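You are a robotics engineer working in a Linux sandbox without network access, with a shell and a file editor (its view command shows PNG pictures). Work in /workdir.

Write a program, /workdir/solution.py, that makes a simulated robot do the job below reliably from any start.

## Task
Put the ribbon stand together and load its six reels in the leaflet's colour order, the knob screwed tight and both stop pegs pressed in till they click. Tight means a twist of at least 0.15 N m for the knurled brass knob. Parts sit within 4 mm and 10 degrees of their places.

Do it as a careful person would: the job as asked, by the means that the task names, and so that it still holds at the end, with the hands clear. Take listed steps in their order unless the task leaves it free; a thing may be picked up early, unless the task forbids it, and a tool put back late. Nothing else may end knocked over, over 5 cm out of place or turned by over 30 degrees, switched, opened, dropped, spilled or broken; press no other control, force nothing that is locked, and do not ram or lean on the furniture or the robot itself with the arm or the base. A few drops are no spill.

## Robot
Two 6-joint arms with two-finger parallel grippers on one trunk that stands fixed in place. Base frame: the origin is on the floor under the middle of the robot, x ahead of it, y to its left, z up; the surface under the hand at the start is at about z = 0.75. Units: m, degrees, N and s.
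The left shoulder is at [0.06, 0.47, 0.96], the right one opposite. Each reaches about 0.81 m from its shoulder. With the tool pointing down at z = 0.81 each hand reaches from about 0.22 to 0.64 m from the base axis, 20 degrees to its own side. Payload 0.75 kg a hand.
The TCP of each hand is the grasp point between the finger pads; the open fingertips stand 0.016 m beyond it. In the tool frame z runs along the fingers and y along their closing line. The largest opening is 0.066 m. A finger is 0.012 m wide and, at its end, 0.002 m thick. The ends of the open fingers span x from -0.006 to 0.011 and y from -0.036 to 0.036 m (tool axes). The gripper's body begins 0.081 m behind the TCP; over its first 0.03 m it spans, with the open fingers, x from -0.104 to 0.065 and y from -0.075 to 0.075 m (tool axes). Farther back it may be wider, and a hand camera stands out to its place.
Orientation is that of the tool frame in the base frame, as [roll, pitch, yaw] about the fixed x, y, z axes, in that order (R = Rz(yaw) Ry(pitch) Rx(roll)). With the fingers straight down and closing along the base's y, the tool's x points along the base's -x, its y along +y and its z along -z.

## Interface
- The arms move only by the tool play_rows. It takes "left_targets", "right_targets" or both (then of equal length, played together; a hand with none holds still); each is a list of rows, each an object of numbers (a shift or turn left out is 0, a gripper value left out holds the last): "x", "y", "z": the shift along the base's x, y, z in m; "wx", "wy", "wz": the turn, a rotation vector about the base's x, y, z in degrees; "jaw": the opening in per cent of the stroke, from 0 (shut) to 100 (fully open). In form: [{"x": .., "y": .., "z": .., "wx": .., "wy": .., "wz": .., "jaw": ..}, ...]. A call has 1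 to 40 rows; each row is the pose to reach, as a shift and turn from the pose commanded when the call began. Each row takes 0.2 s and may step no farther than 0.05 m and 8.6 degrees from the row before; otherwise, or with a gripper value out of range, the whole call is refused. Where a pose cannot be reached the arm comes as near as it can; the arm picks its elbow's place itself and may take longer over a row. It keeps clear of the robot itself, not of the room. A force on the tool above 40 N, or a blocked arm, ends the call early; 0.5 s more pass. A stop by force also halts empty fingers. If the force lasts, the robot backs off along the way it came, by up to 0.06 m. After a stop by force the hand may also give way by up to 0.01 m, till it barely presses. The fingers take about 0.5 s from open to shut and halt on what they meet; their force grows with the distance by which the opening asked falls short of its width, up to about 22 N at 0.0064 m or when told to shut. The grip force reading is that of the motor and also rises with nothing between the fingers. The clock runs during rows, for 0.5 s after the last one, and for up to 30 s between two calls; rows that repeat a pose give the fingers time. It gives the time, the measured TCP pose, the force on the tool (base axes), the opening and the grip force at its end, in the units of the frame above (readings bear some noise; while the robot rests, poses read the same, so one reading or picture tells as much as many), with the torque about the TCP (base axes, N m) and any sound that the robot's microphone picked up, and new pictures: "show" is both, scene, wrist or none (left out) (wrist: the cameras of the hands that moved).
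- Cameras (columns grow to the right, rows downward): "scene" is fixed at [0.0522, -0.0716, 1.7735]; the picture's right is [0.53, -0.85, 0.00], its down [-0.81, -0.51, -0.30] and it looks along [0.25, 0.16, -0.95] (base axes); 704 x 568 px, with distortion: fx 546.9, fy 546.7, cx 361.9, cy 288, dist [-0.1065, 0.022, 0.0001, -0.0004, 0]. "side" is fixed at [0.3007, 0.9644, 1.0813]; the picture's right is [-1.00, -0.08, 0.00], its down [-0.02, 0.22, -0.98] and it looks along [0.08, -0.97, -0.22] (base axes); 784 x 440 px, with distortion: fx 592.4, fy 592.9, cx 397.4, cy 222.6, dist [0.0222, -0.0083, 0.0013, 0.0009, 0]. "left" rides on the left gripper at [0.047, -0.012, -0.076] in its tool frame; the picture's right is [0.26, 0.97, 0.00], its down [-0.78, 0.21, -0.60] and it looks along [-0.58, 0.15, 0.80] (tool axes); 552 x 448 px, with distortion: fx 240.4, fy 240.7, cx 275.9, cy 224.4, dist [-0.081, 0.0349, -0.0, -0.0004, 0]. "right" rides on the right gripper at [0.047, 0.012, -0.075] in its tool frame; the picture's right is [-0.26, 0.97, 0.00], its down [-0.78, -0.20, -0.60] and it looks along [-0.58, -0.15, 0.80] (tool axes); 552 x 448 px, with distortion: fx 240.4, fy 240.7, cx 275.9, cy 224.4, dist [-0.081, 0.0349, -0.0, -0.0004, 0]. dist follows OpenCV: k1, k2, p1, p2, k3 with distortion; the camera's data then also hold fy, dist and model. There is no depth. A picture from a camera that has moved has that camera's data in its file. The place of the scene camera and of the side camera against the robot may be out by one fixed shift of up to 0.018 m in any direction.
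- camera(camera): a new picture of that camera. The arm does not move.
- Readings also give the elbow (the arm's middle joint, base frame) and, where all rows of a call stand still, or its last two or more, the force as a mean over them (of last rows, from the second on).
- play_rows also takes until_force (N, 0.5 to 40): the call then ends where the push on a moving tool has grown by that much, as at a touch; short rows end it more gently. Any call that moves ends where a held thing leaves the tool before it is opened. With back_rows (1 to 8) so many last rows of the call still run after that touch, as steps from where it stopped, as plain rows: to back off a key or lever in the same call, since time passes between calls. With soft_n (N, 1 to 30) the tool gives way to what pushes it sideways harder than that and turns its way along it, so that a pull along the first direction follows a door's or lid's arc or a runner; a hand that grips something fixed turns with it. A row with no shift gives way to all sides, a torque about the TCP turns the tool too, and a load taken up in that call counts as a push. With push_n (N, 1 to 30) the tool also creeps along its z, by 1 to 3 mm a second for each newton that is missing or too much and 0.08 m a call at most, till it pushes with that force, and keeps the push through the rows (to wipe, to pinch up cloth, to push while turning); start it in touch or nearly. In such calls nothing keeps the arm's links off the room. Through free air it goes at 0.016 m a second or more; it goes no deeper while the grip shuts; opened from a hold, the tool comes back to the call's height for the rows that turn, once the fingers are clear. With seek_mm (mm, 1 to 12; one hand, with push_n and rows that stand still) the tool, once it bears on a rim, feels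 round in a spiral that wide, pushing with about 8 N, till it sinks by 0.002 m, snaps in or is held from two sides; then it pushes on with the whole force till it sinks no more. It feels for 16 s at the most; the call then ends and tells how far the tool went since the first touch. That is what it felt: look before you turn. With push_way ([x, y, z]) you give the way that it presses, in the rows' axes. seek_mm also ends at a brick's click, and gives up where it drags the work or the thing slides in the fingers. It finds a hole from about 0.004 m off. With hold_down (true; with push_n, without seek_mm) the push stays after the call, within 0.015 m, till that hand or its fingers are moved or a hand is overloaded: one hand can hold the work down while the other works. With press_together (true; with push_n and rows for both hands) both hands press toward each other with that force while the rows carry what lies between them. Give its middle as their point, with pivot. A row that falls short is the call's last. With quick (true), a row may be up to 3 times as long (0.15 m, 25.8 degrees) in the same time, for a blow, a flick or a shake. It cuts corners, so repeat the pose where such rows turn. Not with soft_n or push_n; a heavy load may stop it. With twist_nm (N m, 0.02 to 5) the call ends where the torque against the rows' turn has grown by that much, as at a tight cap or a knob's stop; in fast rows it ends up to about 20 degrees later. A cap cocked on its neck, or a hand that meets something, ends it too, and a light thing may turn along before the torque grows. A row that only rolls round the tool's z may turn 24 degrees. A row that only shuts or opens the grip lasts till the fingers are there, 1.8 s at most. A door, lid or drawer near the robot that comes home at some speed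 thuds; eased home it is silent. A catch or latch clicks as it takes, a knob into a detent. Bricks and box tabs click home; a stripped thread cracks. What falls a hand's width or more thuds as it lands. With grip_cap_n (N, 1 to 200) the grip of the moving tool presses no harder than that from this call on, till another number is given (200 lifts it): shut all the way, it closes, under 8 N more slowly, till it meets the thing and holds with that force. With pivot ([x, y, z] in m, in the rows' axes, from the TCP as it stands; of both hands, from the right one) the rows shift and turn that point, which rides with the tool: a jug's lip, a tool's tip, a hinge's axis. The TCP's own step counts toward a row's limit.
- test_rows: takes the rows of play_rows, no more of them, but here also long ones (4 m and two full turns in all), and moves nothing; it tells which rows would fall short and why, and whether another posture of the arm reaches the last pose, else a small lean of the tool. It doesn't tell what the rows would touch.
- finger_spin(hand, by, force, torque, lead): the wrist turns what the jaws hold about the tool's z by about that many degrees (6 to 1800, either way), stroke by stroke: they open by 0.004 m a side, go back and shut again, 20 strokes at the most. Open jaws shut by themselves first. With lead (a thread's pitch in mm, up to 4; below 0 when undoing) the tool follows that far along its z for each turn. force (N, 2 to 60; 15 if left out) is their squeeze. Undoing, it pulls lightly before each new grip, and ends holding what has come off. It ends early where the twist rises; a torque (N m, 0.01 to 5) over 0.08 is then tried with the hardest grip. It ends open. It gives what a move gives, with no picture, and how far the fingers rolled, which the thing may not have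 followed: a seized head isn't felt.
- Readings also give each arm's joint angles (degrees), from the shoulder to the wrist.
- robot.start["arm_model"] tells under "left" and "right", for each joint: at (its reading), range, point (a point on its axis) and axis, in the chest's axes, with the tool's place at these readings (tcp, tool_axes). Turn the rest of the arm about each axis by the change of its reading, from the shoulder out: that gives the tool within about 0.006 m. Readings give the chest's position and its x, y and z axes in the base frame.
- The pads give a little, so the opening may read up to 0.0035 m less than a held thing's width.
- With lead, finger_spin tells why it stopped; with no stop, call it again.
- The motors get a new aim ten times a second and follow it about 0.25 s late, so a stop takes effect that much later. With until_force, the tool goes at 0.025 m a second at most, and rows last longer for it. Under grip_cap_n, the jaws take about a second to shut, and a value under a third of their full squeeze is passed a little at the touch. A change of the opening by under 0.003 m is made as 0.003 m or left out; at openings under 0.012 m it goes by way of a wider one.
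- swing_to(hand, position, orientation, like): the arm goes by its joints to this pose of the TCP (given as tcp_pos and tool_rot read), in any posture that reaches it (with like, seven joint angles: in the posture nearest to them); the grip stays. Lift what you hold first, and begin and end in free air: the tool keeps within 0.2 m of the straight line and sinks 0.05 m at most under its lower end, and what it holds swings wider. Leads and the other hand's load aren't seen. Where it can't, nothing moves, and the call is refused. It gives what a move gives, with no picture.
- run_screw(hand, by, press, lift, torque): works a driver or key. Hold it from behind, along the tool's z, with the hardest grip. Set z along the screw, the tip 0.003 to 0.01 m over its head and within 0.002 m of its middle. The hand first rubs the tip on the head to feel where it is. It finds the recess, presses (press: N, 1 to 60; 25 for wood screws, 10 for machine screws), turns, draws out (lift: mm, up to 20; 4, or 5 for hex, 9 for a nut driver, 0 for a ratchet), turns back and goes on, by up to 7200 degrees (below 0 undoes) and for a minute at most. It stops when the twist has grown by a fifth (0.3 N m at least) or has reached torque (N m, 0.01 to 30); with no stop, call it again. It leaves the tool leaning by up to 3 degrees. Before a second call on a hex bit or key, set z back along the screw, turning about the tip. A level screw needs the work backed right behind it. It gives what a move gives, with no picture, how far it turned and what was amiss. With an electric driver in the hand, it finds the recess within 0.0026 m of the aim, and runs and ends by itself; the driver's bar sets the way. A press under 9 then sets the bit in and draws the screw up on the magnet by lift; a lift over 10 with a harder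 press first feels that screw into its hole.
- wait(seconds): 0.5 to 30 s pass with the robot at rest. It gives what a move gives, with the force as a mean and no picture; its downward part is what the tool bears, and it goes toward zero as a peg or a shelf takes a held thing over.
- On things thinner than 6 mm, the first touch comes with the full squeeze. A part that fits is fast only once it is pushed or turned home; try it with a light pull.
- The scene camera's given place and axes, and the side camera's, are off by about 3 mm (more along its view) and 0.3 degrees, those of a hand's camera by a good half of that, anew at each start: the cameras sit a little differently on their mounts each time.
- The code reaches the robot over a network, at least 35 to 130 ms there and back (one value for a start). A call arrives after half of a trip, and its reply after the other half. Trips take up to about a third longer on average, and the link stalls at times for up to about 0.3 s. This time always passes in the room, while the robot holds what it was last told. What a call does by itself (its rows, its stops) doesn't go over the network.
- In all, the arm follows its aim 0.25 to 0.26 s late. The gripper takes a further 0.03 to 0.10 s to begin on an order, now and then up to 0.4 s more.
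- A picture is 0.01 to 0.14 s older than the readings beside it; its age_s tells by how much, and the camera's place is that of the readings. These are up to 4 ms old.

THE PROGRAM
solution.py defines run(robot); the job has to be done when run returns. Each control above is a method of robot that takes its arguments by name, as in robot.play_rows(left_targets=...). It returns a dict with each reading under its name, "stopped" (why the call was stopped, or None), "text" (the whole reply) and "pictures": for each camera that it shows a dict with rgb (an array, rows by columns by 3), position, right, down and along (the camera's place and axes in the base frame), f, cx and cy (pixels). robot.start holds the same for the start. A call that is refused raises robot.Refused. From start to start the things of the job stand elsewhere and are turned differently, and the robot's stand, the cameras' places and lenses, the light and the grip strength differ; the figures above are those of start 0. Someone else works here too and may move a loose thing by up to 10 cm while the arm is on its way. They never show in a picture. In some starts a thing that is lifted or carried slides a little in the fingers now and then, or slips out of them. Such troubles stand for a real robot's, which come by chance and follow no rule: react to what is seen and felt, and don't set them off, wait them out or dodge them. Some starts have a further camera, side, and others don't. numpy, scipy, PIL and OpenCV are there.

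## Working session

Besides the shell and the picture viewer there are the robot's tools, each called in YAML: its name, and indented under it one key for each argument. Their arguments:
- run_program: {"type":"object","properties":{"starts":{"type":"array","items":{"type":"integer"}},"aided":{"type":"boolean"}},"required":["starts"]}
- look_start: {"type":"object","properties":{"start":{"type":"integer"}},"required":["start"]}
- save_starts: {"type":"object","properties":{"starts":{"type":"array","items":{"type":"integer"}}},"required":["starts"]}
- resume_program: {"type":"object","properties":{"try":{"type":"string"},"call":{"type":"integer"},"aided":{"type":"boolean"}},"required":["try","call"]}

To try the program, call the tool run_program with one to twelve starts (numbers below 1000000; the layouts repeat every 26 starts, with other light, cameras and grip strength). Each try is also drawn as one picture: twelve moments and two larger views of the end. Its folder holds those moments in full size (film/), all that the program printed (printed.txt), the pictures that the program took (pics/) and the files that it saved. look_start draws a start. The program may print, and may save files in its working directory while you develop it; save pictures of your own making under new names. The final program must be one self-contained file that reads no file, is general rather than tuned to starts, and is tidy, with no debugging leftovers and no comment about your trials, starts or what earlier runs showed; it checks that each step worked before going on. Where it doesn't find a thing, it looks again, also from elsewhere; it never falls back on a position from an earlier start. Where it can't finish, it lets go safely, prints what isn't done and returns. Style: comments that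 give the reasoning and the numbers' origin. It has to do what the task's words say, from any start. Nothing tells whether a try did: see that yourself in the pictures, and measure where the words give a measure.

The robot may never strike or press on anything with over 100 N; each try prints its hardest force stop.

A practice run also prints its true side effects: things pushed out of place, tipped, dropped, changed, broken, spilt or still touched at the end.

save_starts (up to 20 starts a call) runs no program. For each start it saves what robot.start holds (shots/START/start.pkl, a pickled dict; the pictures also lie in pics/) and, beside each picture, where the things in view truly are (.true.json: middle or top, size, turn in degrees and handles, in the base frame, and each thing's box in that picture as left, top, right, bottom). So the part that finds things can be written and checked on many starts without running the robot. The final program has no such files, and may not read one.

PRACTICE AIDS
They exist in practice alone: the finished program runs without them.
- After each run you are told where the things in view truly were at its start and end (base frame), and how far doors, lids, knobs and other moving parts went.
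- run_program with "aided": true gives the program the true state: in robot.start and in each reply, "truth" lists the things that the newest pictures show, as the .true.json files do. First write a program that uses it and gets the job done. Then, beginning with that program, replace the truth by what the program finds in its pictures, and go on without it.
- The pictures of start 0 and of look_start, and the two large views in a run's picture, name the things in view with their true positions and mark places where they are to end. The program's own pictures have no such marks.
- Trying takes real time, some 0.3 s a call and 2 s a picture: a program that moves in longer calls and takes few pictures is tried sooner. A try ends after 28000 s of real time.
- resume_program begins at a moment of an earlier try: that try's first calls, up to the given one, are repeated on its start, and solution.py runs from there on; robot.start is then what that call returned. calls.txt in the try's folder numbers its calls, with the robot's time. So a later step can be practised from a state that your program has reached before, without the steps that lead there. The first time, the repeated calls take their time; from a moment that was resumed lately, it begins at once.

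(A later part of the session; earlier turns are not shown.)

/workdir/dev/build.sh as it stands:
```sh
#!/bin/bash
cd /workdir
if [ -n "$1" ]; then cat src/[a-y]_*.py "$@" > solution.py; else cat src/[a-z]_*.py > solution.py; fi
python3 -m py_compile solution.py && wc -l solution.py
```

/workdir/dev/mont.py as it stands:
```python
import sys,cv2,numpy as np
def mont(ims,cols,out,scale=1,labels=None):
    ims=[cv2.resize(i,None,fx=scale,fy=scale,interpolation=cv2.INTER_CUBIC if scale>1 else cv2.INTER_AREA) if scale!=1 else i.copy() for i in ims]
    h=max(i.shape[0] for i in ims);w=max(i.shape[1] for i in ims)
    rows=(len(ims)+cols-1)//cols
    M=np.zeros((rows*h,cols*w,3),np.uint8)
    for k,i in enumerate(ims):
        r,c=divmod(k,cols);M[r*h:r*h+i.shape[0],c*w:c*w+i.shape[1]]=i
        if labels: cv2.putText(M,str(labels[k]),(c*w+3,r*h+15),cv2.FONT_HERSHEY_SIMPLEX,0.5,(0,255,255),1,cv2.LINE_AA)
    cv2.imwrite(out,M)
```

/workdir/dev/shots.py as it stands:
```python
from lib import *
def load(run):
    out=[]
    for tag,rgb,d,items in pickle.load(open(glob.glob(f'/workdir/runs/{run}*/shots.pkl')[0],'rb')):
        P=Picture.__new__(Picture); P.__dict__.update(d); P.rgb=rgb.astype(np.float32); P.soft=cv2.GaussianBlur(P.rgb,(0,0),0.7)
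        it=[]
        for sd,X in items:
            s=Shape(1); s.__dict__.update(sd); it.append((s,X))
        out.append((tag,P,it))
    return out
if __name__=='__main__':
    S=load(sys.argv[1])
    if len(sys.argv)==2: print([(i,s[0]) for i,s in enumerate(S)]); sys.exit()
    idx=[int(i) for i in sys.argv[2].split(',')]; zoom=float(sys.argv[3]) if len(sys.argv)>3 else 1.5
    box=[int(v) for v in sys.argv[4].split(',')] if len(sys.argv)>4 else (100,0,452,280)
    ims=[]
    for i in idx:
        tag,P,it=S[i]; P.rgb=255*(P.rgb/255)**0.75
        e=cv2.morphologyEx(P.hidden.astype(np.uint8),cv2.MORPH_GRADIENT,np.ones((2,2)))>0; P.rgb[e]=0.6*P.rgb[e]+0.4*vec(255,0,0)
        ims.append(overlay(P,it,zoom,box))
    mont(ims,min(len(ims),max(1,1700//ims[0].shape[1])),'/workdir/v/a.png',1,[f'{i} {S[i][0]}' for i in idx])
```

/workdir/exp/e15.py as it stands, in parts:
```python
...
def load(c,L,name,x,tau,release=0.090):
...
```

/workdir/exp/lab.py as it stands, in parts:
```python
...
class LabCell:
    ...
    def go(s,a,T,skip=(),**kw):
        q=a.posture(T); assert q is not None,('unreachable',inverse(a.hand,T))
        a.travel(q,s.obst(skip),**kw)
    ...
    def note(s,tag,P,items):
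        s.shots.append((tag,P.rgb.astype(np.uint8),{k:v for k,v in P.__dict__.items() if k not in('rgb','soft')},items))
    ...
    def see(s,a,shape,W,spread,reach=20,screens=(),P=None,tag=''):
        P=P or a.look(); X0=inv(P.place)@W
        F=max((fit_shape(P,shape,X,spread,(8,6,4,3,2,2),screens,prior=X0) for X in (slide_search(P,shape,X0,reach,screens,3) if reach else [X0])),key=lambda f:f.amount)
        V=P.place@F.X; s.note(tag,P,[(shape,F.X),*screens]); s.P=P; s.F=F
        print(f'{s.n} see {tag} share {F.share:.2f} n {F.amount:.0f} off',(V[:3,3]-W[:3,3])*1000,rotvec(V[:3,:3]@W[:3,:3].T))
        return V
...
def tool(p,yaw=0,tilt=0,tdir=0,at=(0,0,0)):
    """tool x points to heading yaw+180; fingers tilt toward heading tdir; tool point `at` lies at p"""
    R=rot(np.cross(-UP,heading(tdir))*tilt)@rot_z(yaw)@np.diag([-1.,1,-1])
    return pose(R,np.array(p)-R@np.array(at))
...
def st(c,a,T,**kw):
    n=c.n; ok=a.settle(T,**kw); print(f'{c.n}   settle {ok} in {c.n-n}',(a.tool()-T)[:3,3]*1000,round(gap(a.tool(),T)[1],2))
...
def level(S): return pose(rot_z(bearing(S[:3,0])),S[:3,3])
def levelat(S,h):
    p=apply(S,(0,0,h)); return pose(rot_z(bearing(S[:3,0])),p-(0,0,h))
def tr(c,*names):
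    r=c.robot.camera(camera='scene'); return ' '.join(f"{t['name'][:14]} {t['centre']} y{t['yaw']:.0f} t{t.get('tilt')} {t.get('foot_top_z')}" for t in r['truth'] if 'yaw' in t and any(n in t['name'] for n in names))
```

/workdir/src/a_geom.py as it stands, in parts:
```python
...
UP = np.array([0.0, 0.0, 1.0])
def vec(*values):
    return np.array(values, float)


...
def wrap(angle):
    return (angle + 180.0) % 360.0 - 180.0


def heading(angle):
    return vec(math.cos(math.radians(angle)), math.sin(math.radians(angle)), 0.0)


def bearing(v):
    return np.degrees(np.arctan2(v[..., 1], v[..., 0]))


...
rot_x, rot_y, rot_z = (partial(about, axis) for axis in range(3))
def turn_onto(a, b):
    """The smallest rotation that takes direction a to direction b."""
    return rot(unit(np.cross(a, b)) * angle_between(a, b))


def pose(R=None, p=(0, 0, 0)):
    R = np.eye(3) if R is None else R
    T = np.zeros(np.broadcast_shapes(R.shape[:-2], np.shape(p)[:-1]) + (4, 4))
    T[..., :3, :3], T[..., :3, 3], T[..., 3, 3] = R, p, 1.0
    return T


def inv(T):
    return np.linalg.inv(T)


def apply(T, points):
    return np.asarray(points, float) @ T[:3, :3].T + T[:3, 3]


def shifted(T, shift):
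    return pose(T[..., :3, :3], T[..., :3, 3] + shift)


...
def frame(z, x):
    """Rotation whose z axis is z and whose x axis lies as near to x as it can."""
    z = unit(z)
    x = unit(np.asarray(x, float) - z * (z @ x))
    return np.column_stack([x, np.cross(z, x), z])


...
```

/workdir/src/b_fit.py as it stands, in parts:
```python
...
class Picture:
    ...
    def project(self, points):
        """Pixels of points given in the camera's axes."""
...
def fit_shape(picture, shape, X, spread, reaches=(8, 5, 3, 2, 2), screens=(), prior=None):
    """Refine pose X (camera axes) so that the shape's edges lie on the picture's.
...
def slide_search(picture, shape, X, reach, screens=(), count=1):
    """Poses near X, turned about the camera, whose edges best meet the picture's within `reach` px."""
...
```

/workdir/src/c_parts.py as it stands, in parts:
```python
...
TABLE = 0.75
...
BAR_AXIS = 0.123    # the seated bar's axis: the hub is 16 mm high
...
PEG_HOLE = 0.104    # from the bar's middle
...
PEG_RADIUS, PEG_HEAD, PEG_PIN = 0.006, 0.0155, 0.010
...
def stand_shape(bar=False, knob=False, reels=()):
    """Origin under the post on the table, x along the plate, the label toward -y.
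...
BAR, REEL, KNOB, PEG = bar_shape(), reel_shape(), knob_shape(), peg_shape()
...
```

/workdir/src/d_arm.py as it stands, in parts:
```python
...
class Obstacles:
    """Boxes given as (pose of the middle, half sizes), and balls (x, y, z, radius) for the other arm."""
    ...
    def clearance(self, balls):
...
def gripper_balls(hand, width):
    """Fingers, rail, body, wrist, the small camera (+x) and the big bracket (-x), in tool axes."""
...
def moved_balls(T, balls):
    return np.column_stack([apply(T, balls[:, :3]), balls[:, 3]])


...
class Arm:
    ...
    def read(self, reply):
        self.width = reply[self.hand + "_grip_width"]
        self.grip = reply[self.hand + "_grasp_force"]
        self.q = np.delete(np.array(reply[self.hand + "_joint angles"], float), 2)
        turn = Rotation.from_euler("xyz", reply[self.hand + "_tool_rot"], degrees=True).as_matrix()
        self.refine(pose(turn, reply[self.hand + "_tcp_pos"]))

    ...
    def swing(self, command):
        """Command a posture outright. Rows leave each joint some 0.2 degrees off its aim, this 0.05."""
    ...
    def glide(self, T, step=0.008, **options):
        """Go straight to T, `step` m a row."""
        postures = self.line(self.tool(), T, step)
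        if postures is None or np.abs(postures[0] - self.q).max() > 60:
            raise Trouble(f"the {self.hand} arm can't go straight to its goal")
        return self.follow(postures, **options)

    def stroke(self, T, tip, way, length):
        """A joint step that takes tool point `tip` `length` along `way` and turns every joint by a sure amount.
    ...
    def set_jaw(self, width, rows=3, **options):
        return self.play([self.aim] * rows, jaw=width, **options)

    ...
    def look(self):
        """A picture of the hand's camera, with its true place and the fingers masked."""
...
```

View /workdir/v/a.png

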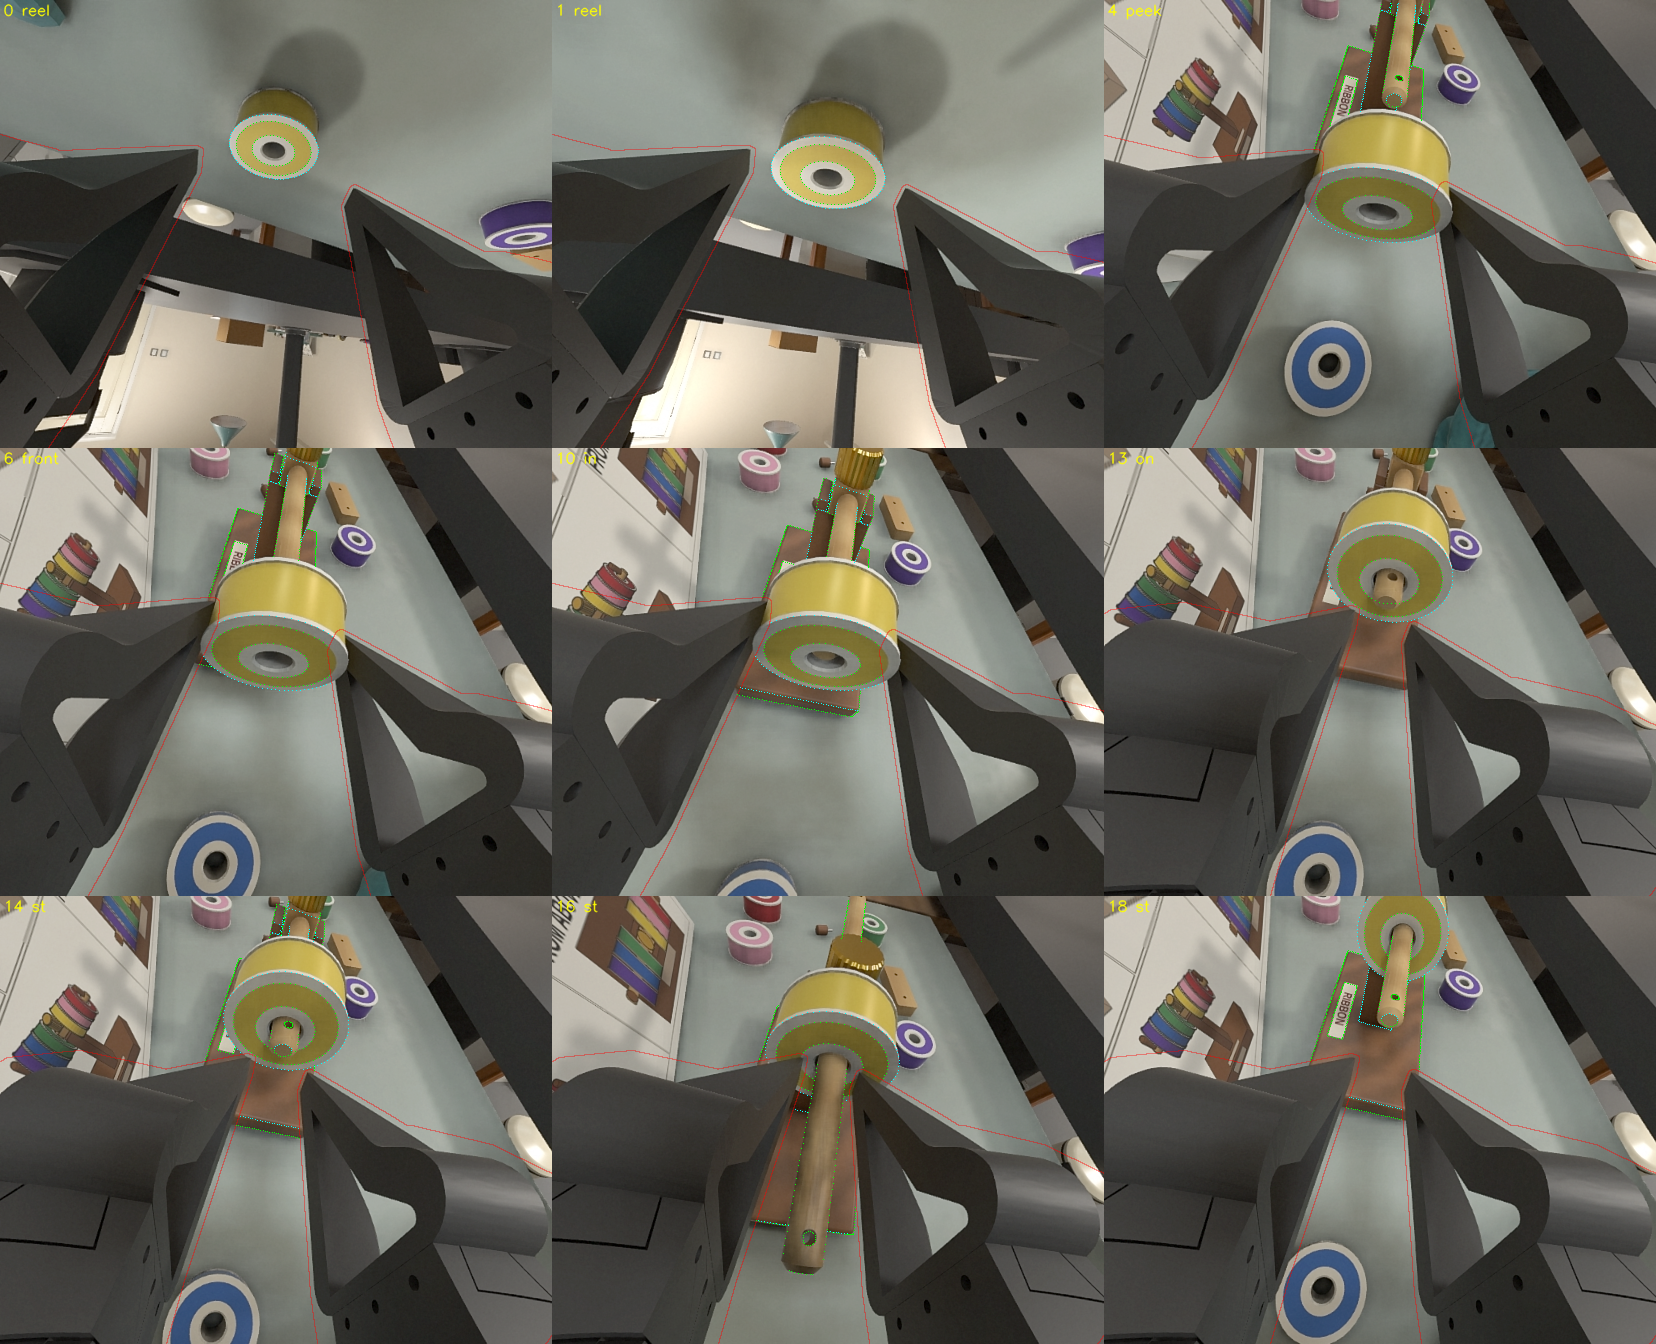

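```bash
cd /workdir && cat > dev/a_tmp.py <<'EOF'
from lib import *
K=pickle.load(open('runs/023_start24/keep.pkl','rb'))
for xe,zt,zb in ((.187,.833,0),(.18,.83,.78),(.18,.83,0),(.175,.83,0),(.18,.825,0)):
    ob=Obstacles([(pose(None,(xe-.3,0,(zt+zb)/2)),(.3,.7,(zt-zb)/2))])
    print(xe,zt,zb,' '.join(f"{ob.clearance(moved_balls(T,gripper_balls('left',w)))*1000:3.0f}" for T,w in K))
EOF
python3 dev/a_tmp.py
cat > exp/e16.py <<'EOF'
def aligned(T0,H,point,axis):
    z=T0[:3,:3]@H[:3,2]; R=turn_onto(z*np.sign(z@axis),axis)@T0[:3,:3]; return pose(R,point-R@H[:3,3])
def pegpose(p,pin): return pose(frame(-heading(pin),UP),(p[0],p[1],TABLE+PEG_RADIUS))
def findpeg(c,L,p):
    P=L.look(); best=None
    for pin in range(0,360,30):
        X0=inv(P.place)@pegpose(p,pin)
        for X in slide_search(P,PEG,X0,30,count=2):
            F=fit_shape(P,PEG,X,vec(15,1,.1,.003,.02,.02),(5,4,3,2,2),prior=X0)
            if best is None or F.amount>best.amount: best=F
    c.note('peg',P,[(PEG,best.X)]); W=P.place@best.X; print('peg',round(best.share,2),W[:3,3],bearing(-W[:3,2])); return W
def pick(c,L,W,hd,tau):
    G=lambda back:tool((W[0,3],W[1,3],TABLE+PEG_RADIUS),hd,tau,hd,(0.0045,0,0.0125+back))
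    c.go(L,G(0.06),jaw=0.03); W=findpeg(c,L,W[:3,3]); pin=bearing(-W[:3,2])
    if abs(wrap(pin-hd))<40: hd=pin
    st(c,L,G(0.02),way=G(0)[:3,2],within=0.001)
    W=c.see(L,PEG,W,vec(10,1,.1,.002,.005,.005),6,tag='peg'); st(c,L,G(0),way=G(0)[:3,2],within=0.0007,along=0.0008)
    L.set_jaw(0,4); print('w',L.width,L.grip); H=inv(L.tool())@W
    L.glide(shifted(L.tool(),(0,0,0.03))); return H
def job(c,L,R):
    S=c.W['stand']; c.on=[0.028]; c.W['peg1']=pose(None,(0.47,0.021,0.756)); c.W.pop('peg2',None)
    print(tr(c,'stop peg'))
    W=c.W['peg1']; c.go(L,tool(W[:3,3],-48,20,-48,(0.0045,0,0.07)),jaw=0.03); W=findpeg(c,L,W[:3,3]); pin=bearing(-W[:3,2])
    hd=pin if abs(wrap(pin+48))<90 else pin+180; flip=hd!=pin
    H=pick(c,L,W,hd,20)
    new=(-135 if flip else 45)+(30 if flip else -90); T=tool((0.33,0.33,TABLE+PEG_RADIUS),new,20,new,(0.0045,0,0.0125))
    c.go(L,shifted(T,(0,0,0.03)),skip=['peg1']); st(c,L,shifted(T,(0,0,0.001))); L.set_jaw(0.025); W=L.tool()@H; L.glide(L.tool()@pose(None,(0,0,-0.05)))
    W=c.W['peg1']=findpeg(c,L,W[:3,3]); print(tr(c,'stop peg'),'RELAYED',c.n)
    tau=25; H=pick(c,L,W,bearing(-W[:3,2]),tau); sh=stand_shape(True,True,c.on)
    def held(P=None):
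        nonlocal H
        V=c.see(L,PEG,L.tool()@H,vec(8,8,.1,.003,.003,.003),0,P=P,tag='held'); H=inv(L.tool())@V; print('  H',H[:3,3]*1000,H[:3,2]); return V
    held(); end=1; inward=lambda:-end*S[:3,0]; TIP=vec(0,0,-PEG_HEAD/2-PEG_PIN)
    goal=lambda h,x=0:aligned(tool((0,0,0),bearing(inward())+180,90-tau,bearing(inward())),H,apply(S,(end*(PEG_HOLE+x),0,BAR_AXIS+0.006-TIP[2]+h)),UP)
    c.go(L,goal(0.015,0.02),skip=['peg1']); print('q',L.q)
    def both(tag):
        nonlocal S
        P=L.look(); V=held(P); S=c.see(L,sh,levelat(S,.12),vec(.5,.5,3,.01,.01,.005),12,[(PEG,c.F.X)],P,tag=tag); r=inv(S)@V; print('  tip',apply(r,TIP)*1000-(104,0,129),r[:3,2],'F',c.reply['left_ft_force']); p=apply(S,(end*PEG_HOLE,0,.129)); S=level(S); S=shifted(S,p-apply(S,(end*PEG_HOLE,0,.129)))
    both('peek')
    for k in range(2): st(c,L,goal(0.003),tip=apply(H,TIP),within=0.0003); both('above')
    print('ABOVE',c.n); d=L.stroke(goal(0.003),apply(H,TIP),-UP,0.004)
    for k in range(3): L.swing(L.aim+d*(1 if k==0 else .75)); both('in'); print(tr(c,'stop peg','stand base'))
    c.W['stand']=S; c.W['H']=H; print('IN',c.n)
EOF
dev/build.sh exp/lab.py exp/e16.py
```

```text
0.187 0.833 0 -15 -13  -9  -4  -5 -13  -6  -0  -7  -7  -9  11  31 -11 -13 -15  -0 -10 -14 -13
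0.18 0.83 0.78  -8  -6  -2   3   2  -6   1   8   3  -2  -3  14  34  -4  -6  -8   8  -3  -7  -6
0.18 0.83 0  -8  -6  -2   3   2  -6   1   8   0  -2  -3  14  34  -4  -6  -8   8  -3  -7  -6
0.175 0.83 0  -3  -1   3   8   7  -1   6  12   5   2   2  14  34   1  -1  -3  12   2  -2  -1
0.18 0.825 0  -8  -6  -2   3   2  -6   1   9   0   0  -1  19  39  -4  -6  -8   9  -3  -7  -6
1018 solution.py
```

resume_program:
  try: "023_start24"
  call: 509
  aided: true

```text
start 24: the program crashed; ended at 399 s after 31 calls; force stops 0; side effects: reel peg0 is still touched; picture: runs/024_start24/film.png
truly, at the start (base frame, m): ribbon stand base middle [0.498, 0.205, 0.82], turned 81.0 degrees; cross bar middle [0.264, 0.002, 0.758], turned -93.0 degrees; purple ribbon reel middle [0.366, 0.127, 0.762], turned -115.0 degrees; blue ribbon reel middle [0.56, 0.431, 0.762], turned -168.0 degrees; green ribbon reel middle [0.366, -0.107, 0.762], turned 96.0 degrees; yellow ribbon reel middle [0.328, 0.359, 0.762], turned 79.0 degrees; pink ribbon reel middle [0.545, -0.023, 0.762], turned -25.0 degrees; red ribbon reel middle [0.528, -0.123, 0.762], turned 174.0 degrees; knurled brass knob middle [0.413, 0.062, 0.758], turned -6.0 degrees; stop peg middle [0.47, 0.021, 0.756], turned 102.0 degrees; stop peg middle [0.438, -0.095, 0.756], turned 15.0 degrees; peg block middle [0.35, 0.025, 0.758], turned -90.0 degrees; spacer strip middle [0.37, -0.35, 0.754], turned -88.0 degrees; purple album page middle [0.545, -0.34, 0.77], turned -89.0 degrees; spacer strip middle [0.37, -0.403, 0.754], turned -91.0 degrees; spacer strip middle [0.37, -0.456, 0.754], turned -89.0 degrees
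truly, at the end (base frame, m): ribbon stand base middle [0.496, 0.205, 0.82], turned 75.0 degrees; cross bar middle [0.496, 0.205, 0.873], turned -105.0 degrees; purple ribbon reel middle [0.366, 0.127, 0.762], turned -115.0 degrees; blue ribbon reel middle [0.56, 0.431, 0.762], turned -168.0 degrees; green ribbon reel middle [0.366, -0.107, 0.762], turned 96.0 degrees; yellow ribbon reel middle [0.503, 0.232, 0.872], turned -15.0 degrees; pink ribbon reel middle [0.545, -0.023, 0.762], turned -25.0 degrees; red ribbon reel middle [0.528, -0.123, 0.762], turned 174.0 degrees; knurled brass knob middle [0.496, 0.205, 0.889], turned -5.0 degrees; stop peg middle [0.471, 0.019, 0.787], turned -175.0 degrees; stop peg middle [0.438, -0.095, 0.756], turned 15.0 degrees; peg block middle [0.35, 0.025, 0.758], turned -90.0 degrees; ribbon stand leaflet middle [0.705, 0.155, 0.883], turned -89.0 degrees; album back board middle [0.37, -0.65, 0.788], turned -90.0 degrees; spacer strip middle [0.37, -0.509, 0.754], turned -92.0 degrees; spacer strip middle [0.37, -0.456, 0.754], turned -89.0 degrees
stop peg [0.47, 0.021, 0.756] y102 t90 [0.75, 0.763] stop peg [0.438, -0.095, 0.756] y15 t90 [0.75, 0.763]
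peg 0.96 [0.47 0.03 0.76] -79.39215891184602
peg 0.93 [0.47 0.03 0.76] -79.30334181816178
13   settle True in 5 [0.67 0.17 0.16] 0.12
14 see peg share 0.93 n 45 off [-0.24  0.8   1.41] [0.49 0.09 2.74]
25   settle False in 11 [0.36 0.07 1.18] 0.39
w 0.0115 31.0
Traceback (most recent call last):
  File "solution.py", line 969, in run
    try: job(c,c.arms['left'],c.arms['right'])
         ~~~^^^^^^^^^^^^^^^^^^^^^^^^^^^^^^^^^^
  File "solution.py", line 1002, in job
    c.go(L,shifted(T,(0,0,0.03)),skip=['peg1']); st(c,L,shifted(T,(0,0,0.001))); L.set_jaw(0.025); W=L.tool()@H; L.glide(L.tool()@pose(None,(0,0,-0.05)))
    ~~~~^^^^^^^^^^^^^^^^^^^^^^^^^^^^^^^^^^^^^^^
  File "solution.py", line 927, in go
    q=a.posture(T); assert q is not None,('unreachable',inverse(a.hand,T))
                           ^^^^^^^^^^^^^
AssertionError: ('unreachable', array([ 22.46,   7.04, 144.28,  37.05,  12.57, -57.69]))
```

```bash
cd /workdir && tail -1 runs/024_start24/calls.txt && python3 - <<'EOF'
s=open('exp/e16.py').read()
a=s.index("    print(tr(c,'stop peg'))"); b=s.index("    def held(P=None)")
s=s[:a]+"    tau=20; H=pose(rot_y(90+tau),(0.0045,0,0.0125)); sh=stand_shape(True,True,c.on); print(-H[:3,2])\n"+s[b:]
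open('exp/e17.py','w').write(s)
EOF
dev/build.sh exp/lab.py exp/e17.py
```

```text
540 398.6 s play_rows
1011 solution.py
```

resume_program:
  try: "024_start24"
  call: 540
  aided: true

```text
start 24: the program ran to its end; ended at 420 s after 29 calls; force stops 0; side effects: reel peg0 is still touched; picture: runs/025_start24/film.png
truly, at the start (base frame, m): ribbon stand base middle [0.498, 0.205, 0.82], turned 81.0 degrees; cross bar middle [0.264, 0.002, 0.758], turned -93.0 degrees; purple ribbon reel middle [0.366, 0.127, 0.762], turned -115.0 degrees; blue ribbon reel middle [0.56, 0.431, 0.762], turned -168.0 degrees; green ribbon reel middle [0.366, -0.107, 0.762], turned 96.0 degrees; yellow ribbon reel middle [0.328, 0.359, 0.762], turned 79.0 degrees; pink ribbon reel middle [0.545, -0.023, 0.762], turned -25.0 degrees; red ribbon reel middle [0.528, -0.123, 0.762], turned 174.0 degrees; knurled brass knob middle [0.413, 0.062, 0.758], turned -6.0 degrees; stop peg middle [0.47, 0.021, 0.756], turned 102.0 degrees; stop peg middle [0.438, -0.095, 0.756], turned 15.0 degrees; peg block middle [0.35, 0.025, 0.758], turned -90.0 degrees; spacer strip middle [0.37, -0.35, 0.754], turned -88.0 degrees; purple album page middle [0.545, -0.34, 0.77], turned -89.0 degrees; spacer strip middle [0.37, -0.403, 0.754], turned -91.0 degrees; spacer strip middle [0.37, -0.456, 0.754], turned -89.0 degrees
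truly, at the end (base frame, m): ribbon stand base middle [0.496, 0.205, 0.82], turned 75.0 degrees; cross bar middle [0.496, 0.205, 0.873], turned -105.0 degrees; purple ribbon reel middle [0.366, 0.127, 0.762], turned -115.0 degrees; blue ribbon reel middle [0.56, 0.431, 0.762], turned -168.0 degrees; green ribbon reel middle [0.366, -0.107, 0.762], turned 96.0 degrees; yellow ribbon reel middle [0.503, 0.232, 0.871], turned -15.0 degrees; pink ribbon reel middle [0.545, -0.023, 0.762], turned -25.0 degrees; red ribbon reel middle [0.528, -0.123, 0.762], turned 174.0 degrees; knurled brass knob middle [0.496, 0.205, 0.889], turned -5.0 degrees; stop peg middle [0.525, 0.308, 0.892], turned 73.0 degrees; stop peg middle [0.438, -0.095, 0.756], turned 15.0 degrees; ribbon stand leaflet middle [0.705, 0.155, 0.883], turned -89.0 degrees; teal t-shirt middle [0.412, 0.552, 0.772], its own corners (two of the hem, then the upper outer ends) [[0.361, 0.545, 0.755], [0.38, 0.554, 0.752], [0.45, 0.495, 0.751], [0.328, 0.63, 0.751]], the middle of its top edge [0.46, 0.597, 0.752], 23% lying open; album back board middle [0.37, -0.65, 0.788], turned -90.0 degrees; spacer strip middle [0.37, -0.509, 0.754], turned -92.0 degrees; spacer strip middle [0.37, -0.456, 0.754], turned -89.0 degrees
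[-0.94 -0.    0.34]
3 see held share 0.51 n 12 off [ 0.74 -2.93 -0.53] [ 5.29  0.99 -1.01]
  H [ 1.81  0.27 13.9 ] [ 0.9   0.02 -0.43]
q [-3.23 44.34 72.08 55.41 94.31 62.05]
6 see held share 0.42 n 11 off [-1.44 -0.85 -1.19] [ 2.18 -0.38 -0.01]
  H [ 1.23  1.41 15.5 ] [ 0.92  0.01 -0.39]
6 see peek share 0.91 n 135 off [-0.45 -0.93 -0.65] [-0.91 -0.07  0.14]
  tip [18.47  1.67 13.19] [-0.06 -0.02  1.  ] F [-4.0, 0.4, 1.9]
11   settle True in 5 [ 0.07 -0.2   0.26] 0.17
12 see held share 0.36 n 9 off [0.56 1.02 1.74] [ 0.15  0.98 -0.  ]
  H [ 2.39  1.16 13.78] [ 0.92 -0.   -0.39]
12 see above share 0.85 n 128 off [ 0.7  -1.15  2.43] [-0.34 -0.21 -0.03]
  tip [2.09 1.05 2.32] [-0.   -0.02  1.  ] F [-11.0, -0.1, 1.2]
16   settle True in 4 [-0.04  0.02 -0.78] 0.29
17 see held share 0.33 n 8 off [-0.08  0.01 -0.15] [-0.06  0.41 -0.  ]
  H [ 2.25  1.24 13.85] [ 0.92 -0.01 -0.4 ]
17 see above share 0.82 n 120 off [ 0.36 -0.63  0.65] [-0.02 -0.27 -0.05]
  tip [0.94 1.21 0.3 ] [ 0.01 -0.01  1.  ] F [0.8, 0.4, 2.0]
ABOVE 17
19 see held share 0.49 n 17 off [-0.93 -0.2  -0.69] [ 1.02  2.29 -0.05]
  H [ 1.78  2.09 14.5 ] [ 0.92 -0.05 -0.39]
19 see in share 0.81 n 115 off [ 0.6  -0.05  0.16] [-0.16 -0.28  0.02]
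  tip [ 0.04  1.94 -0.9 ] [ 0.01 -0.05  1.  ] F [2.2, 0.5, 4.2]
ribbon stand b [0.496, 0.205, 0.82] y75 t0 [0.75, 0.891] stop peg [0.525, 0.307, 0.892] y72 t3 [0.879, 0.906] stop peg [0.438, -0.095, 0.756] y15 t90 [0.75, 0.763]
21 see held share 0.47 n 16 off [-0.32 -0.97 -1.19] [ 0.69 -0.01 -0.04]
  H [ 1.04  2.18 15.88] [ 0.92 -0.06 -0.38]
21 see in share 0.78 n 110 off [ 0.93 -0.3   0.19] [-0.18 -0.25 -0.  ]
  tip [-0.93  1.98 -2.26] [ 0.02 -0.06  1.  ] F [2.5, 1.7, 6.2]
ribbon stand b [0.496, 0.205, 0.82] y75 t0 [0.75, 0.891] stop peg [0.525, 0.307, 0.892] y72 t2 [0.879, 0.906] stop peg [0.438, -0.095, 0.756] y15 t90 [0.75, 0.763]
23 see held share 0.45 n 14 off [-0.43 -1.46 -1.41] [ 1.23  0.01 -0.07]
  H [ 0.24  2.29 17.79] [ 0.93 -0.06 -0.36]
23 see in share 0.76 n 103 off [ 0.62 -0.5  -0.39] [-0.43 -0.26  0.01]
  tip [-2.43  1.72 -3.07] [ 0.01 -0.06  1.  ] F [4.0, 1.6, 10.5]
ribbon stand b [0.496, 0.205, 0.82] y75 t0 [0.75, 0.891] stop peg [0.525, 0.308, 0.892] y73 t1 [0.879, 0.906] stop peg [0.438, -0.095, 0.756] y15 t90 [0.75, 0.763]
IN 23
```

```bash
cd /workdir && python3 dev/shots.py 025 0,1,2,5,6,12 3.5 200,110,350,260
```

```text
(no output)
```

View /workdir/v/a.png

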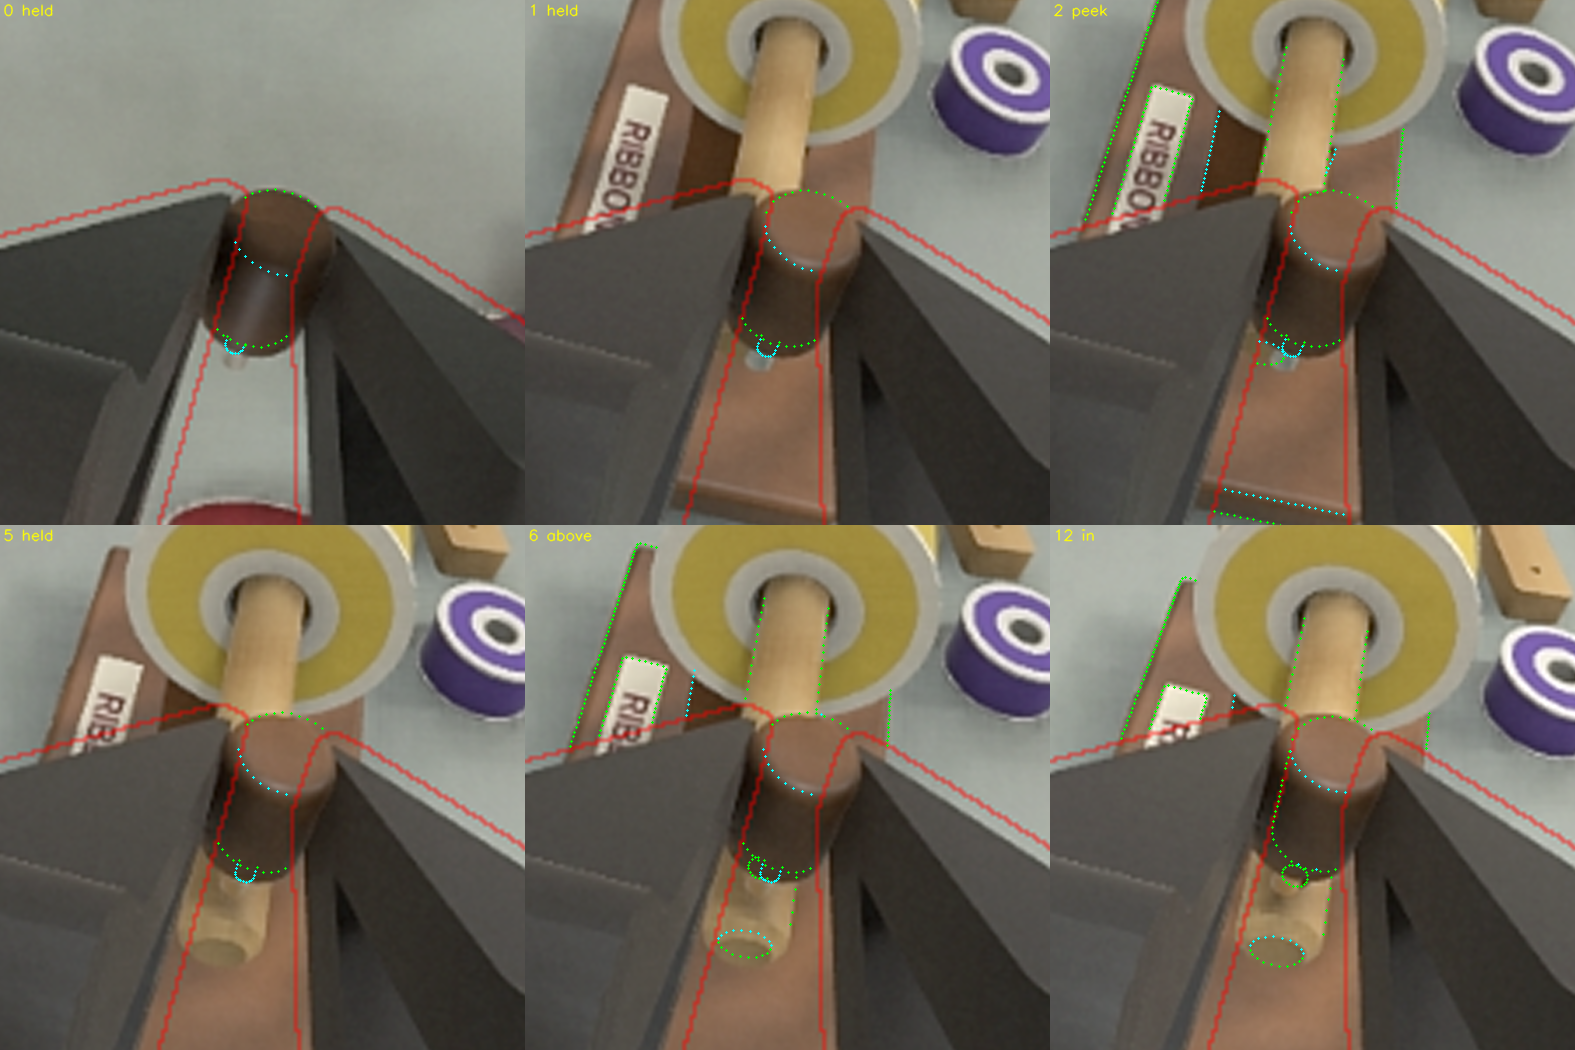

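```bash
cd /workdir && python3 dev/shots.py 024 && cat > dev/a_tmp.py <<'EOF'
from shots import *
ims=[]
for run,idx in (('024',(1,2)),('025',(0,1))):
  S=load(run)
  for i in idx:
    tag,P,it=S[i]; c=P.project(it[0][1][:3,3]); x,y=np.rint(c).astype(int)
    im=255*(P.rgb[y-42:y+42,x-42:x+42]/255)**0.6
    ims.append(cv2.resize(im.astype(np.uint8)[...,::-1],None,fx=5,fy=5,interpolation=cv2.INTER_CUBIC))
S=load('016')
for i in (25,26,27,46):
    tag,P,it=S[i]; c=P.project(it[0][1][:3,3]); x,y=np.rint(c).astype(int)
    im=255*(P.rgb[y-52:y+53,x-52:x+53]/255)**0.7
    ims.append(cv2.resize(im.astype(np.uint8)[...,::-1],None,fx=4,fy=4,interpolation=cv2.INTER_CUBIC))
mont(ims,4,'v/a.png',1)
EOF
python3 dev/a_tmp.py
```

```text
[(0, 'peg'), (1, 'peg'), (2, 'peg')]
```

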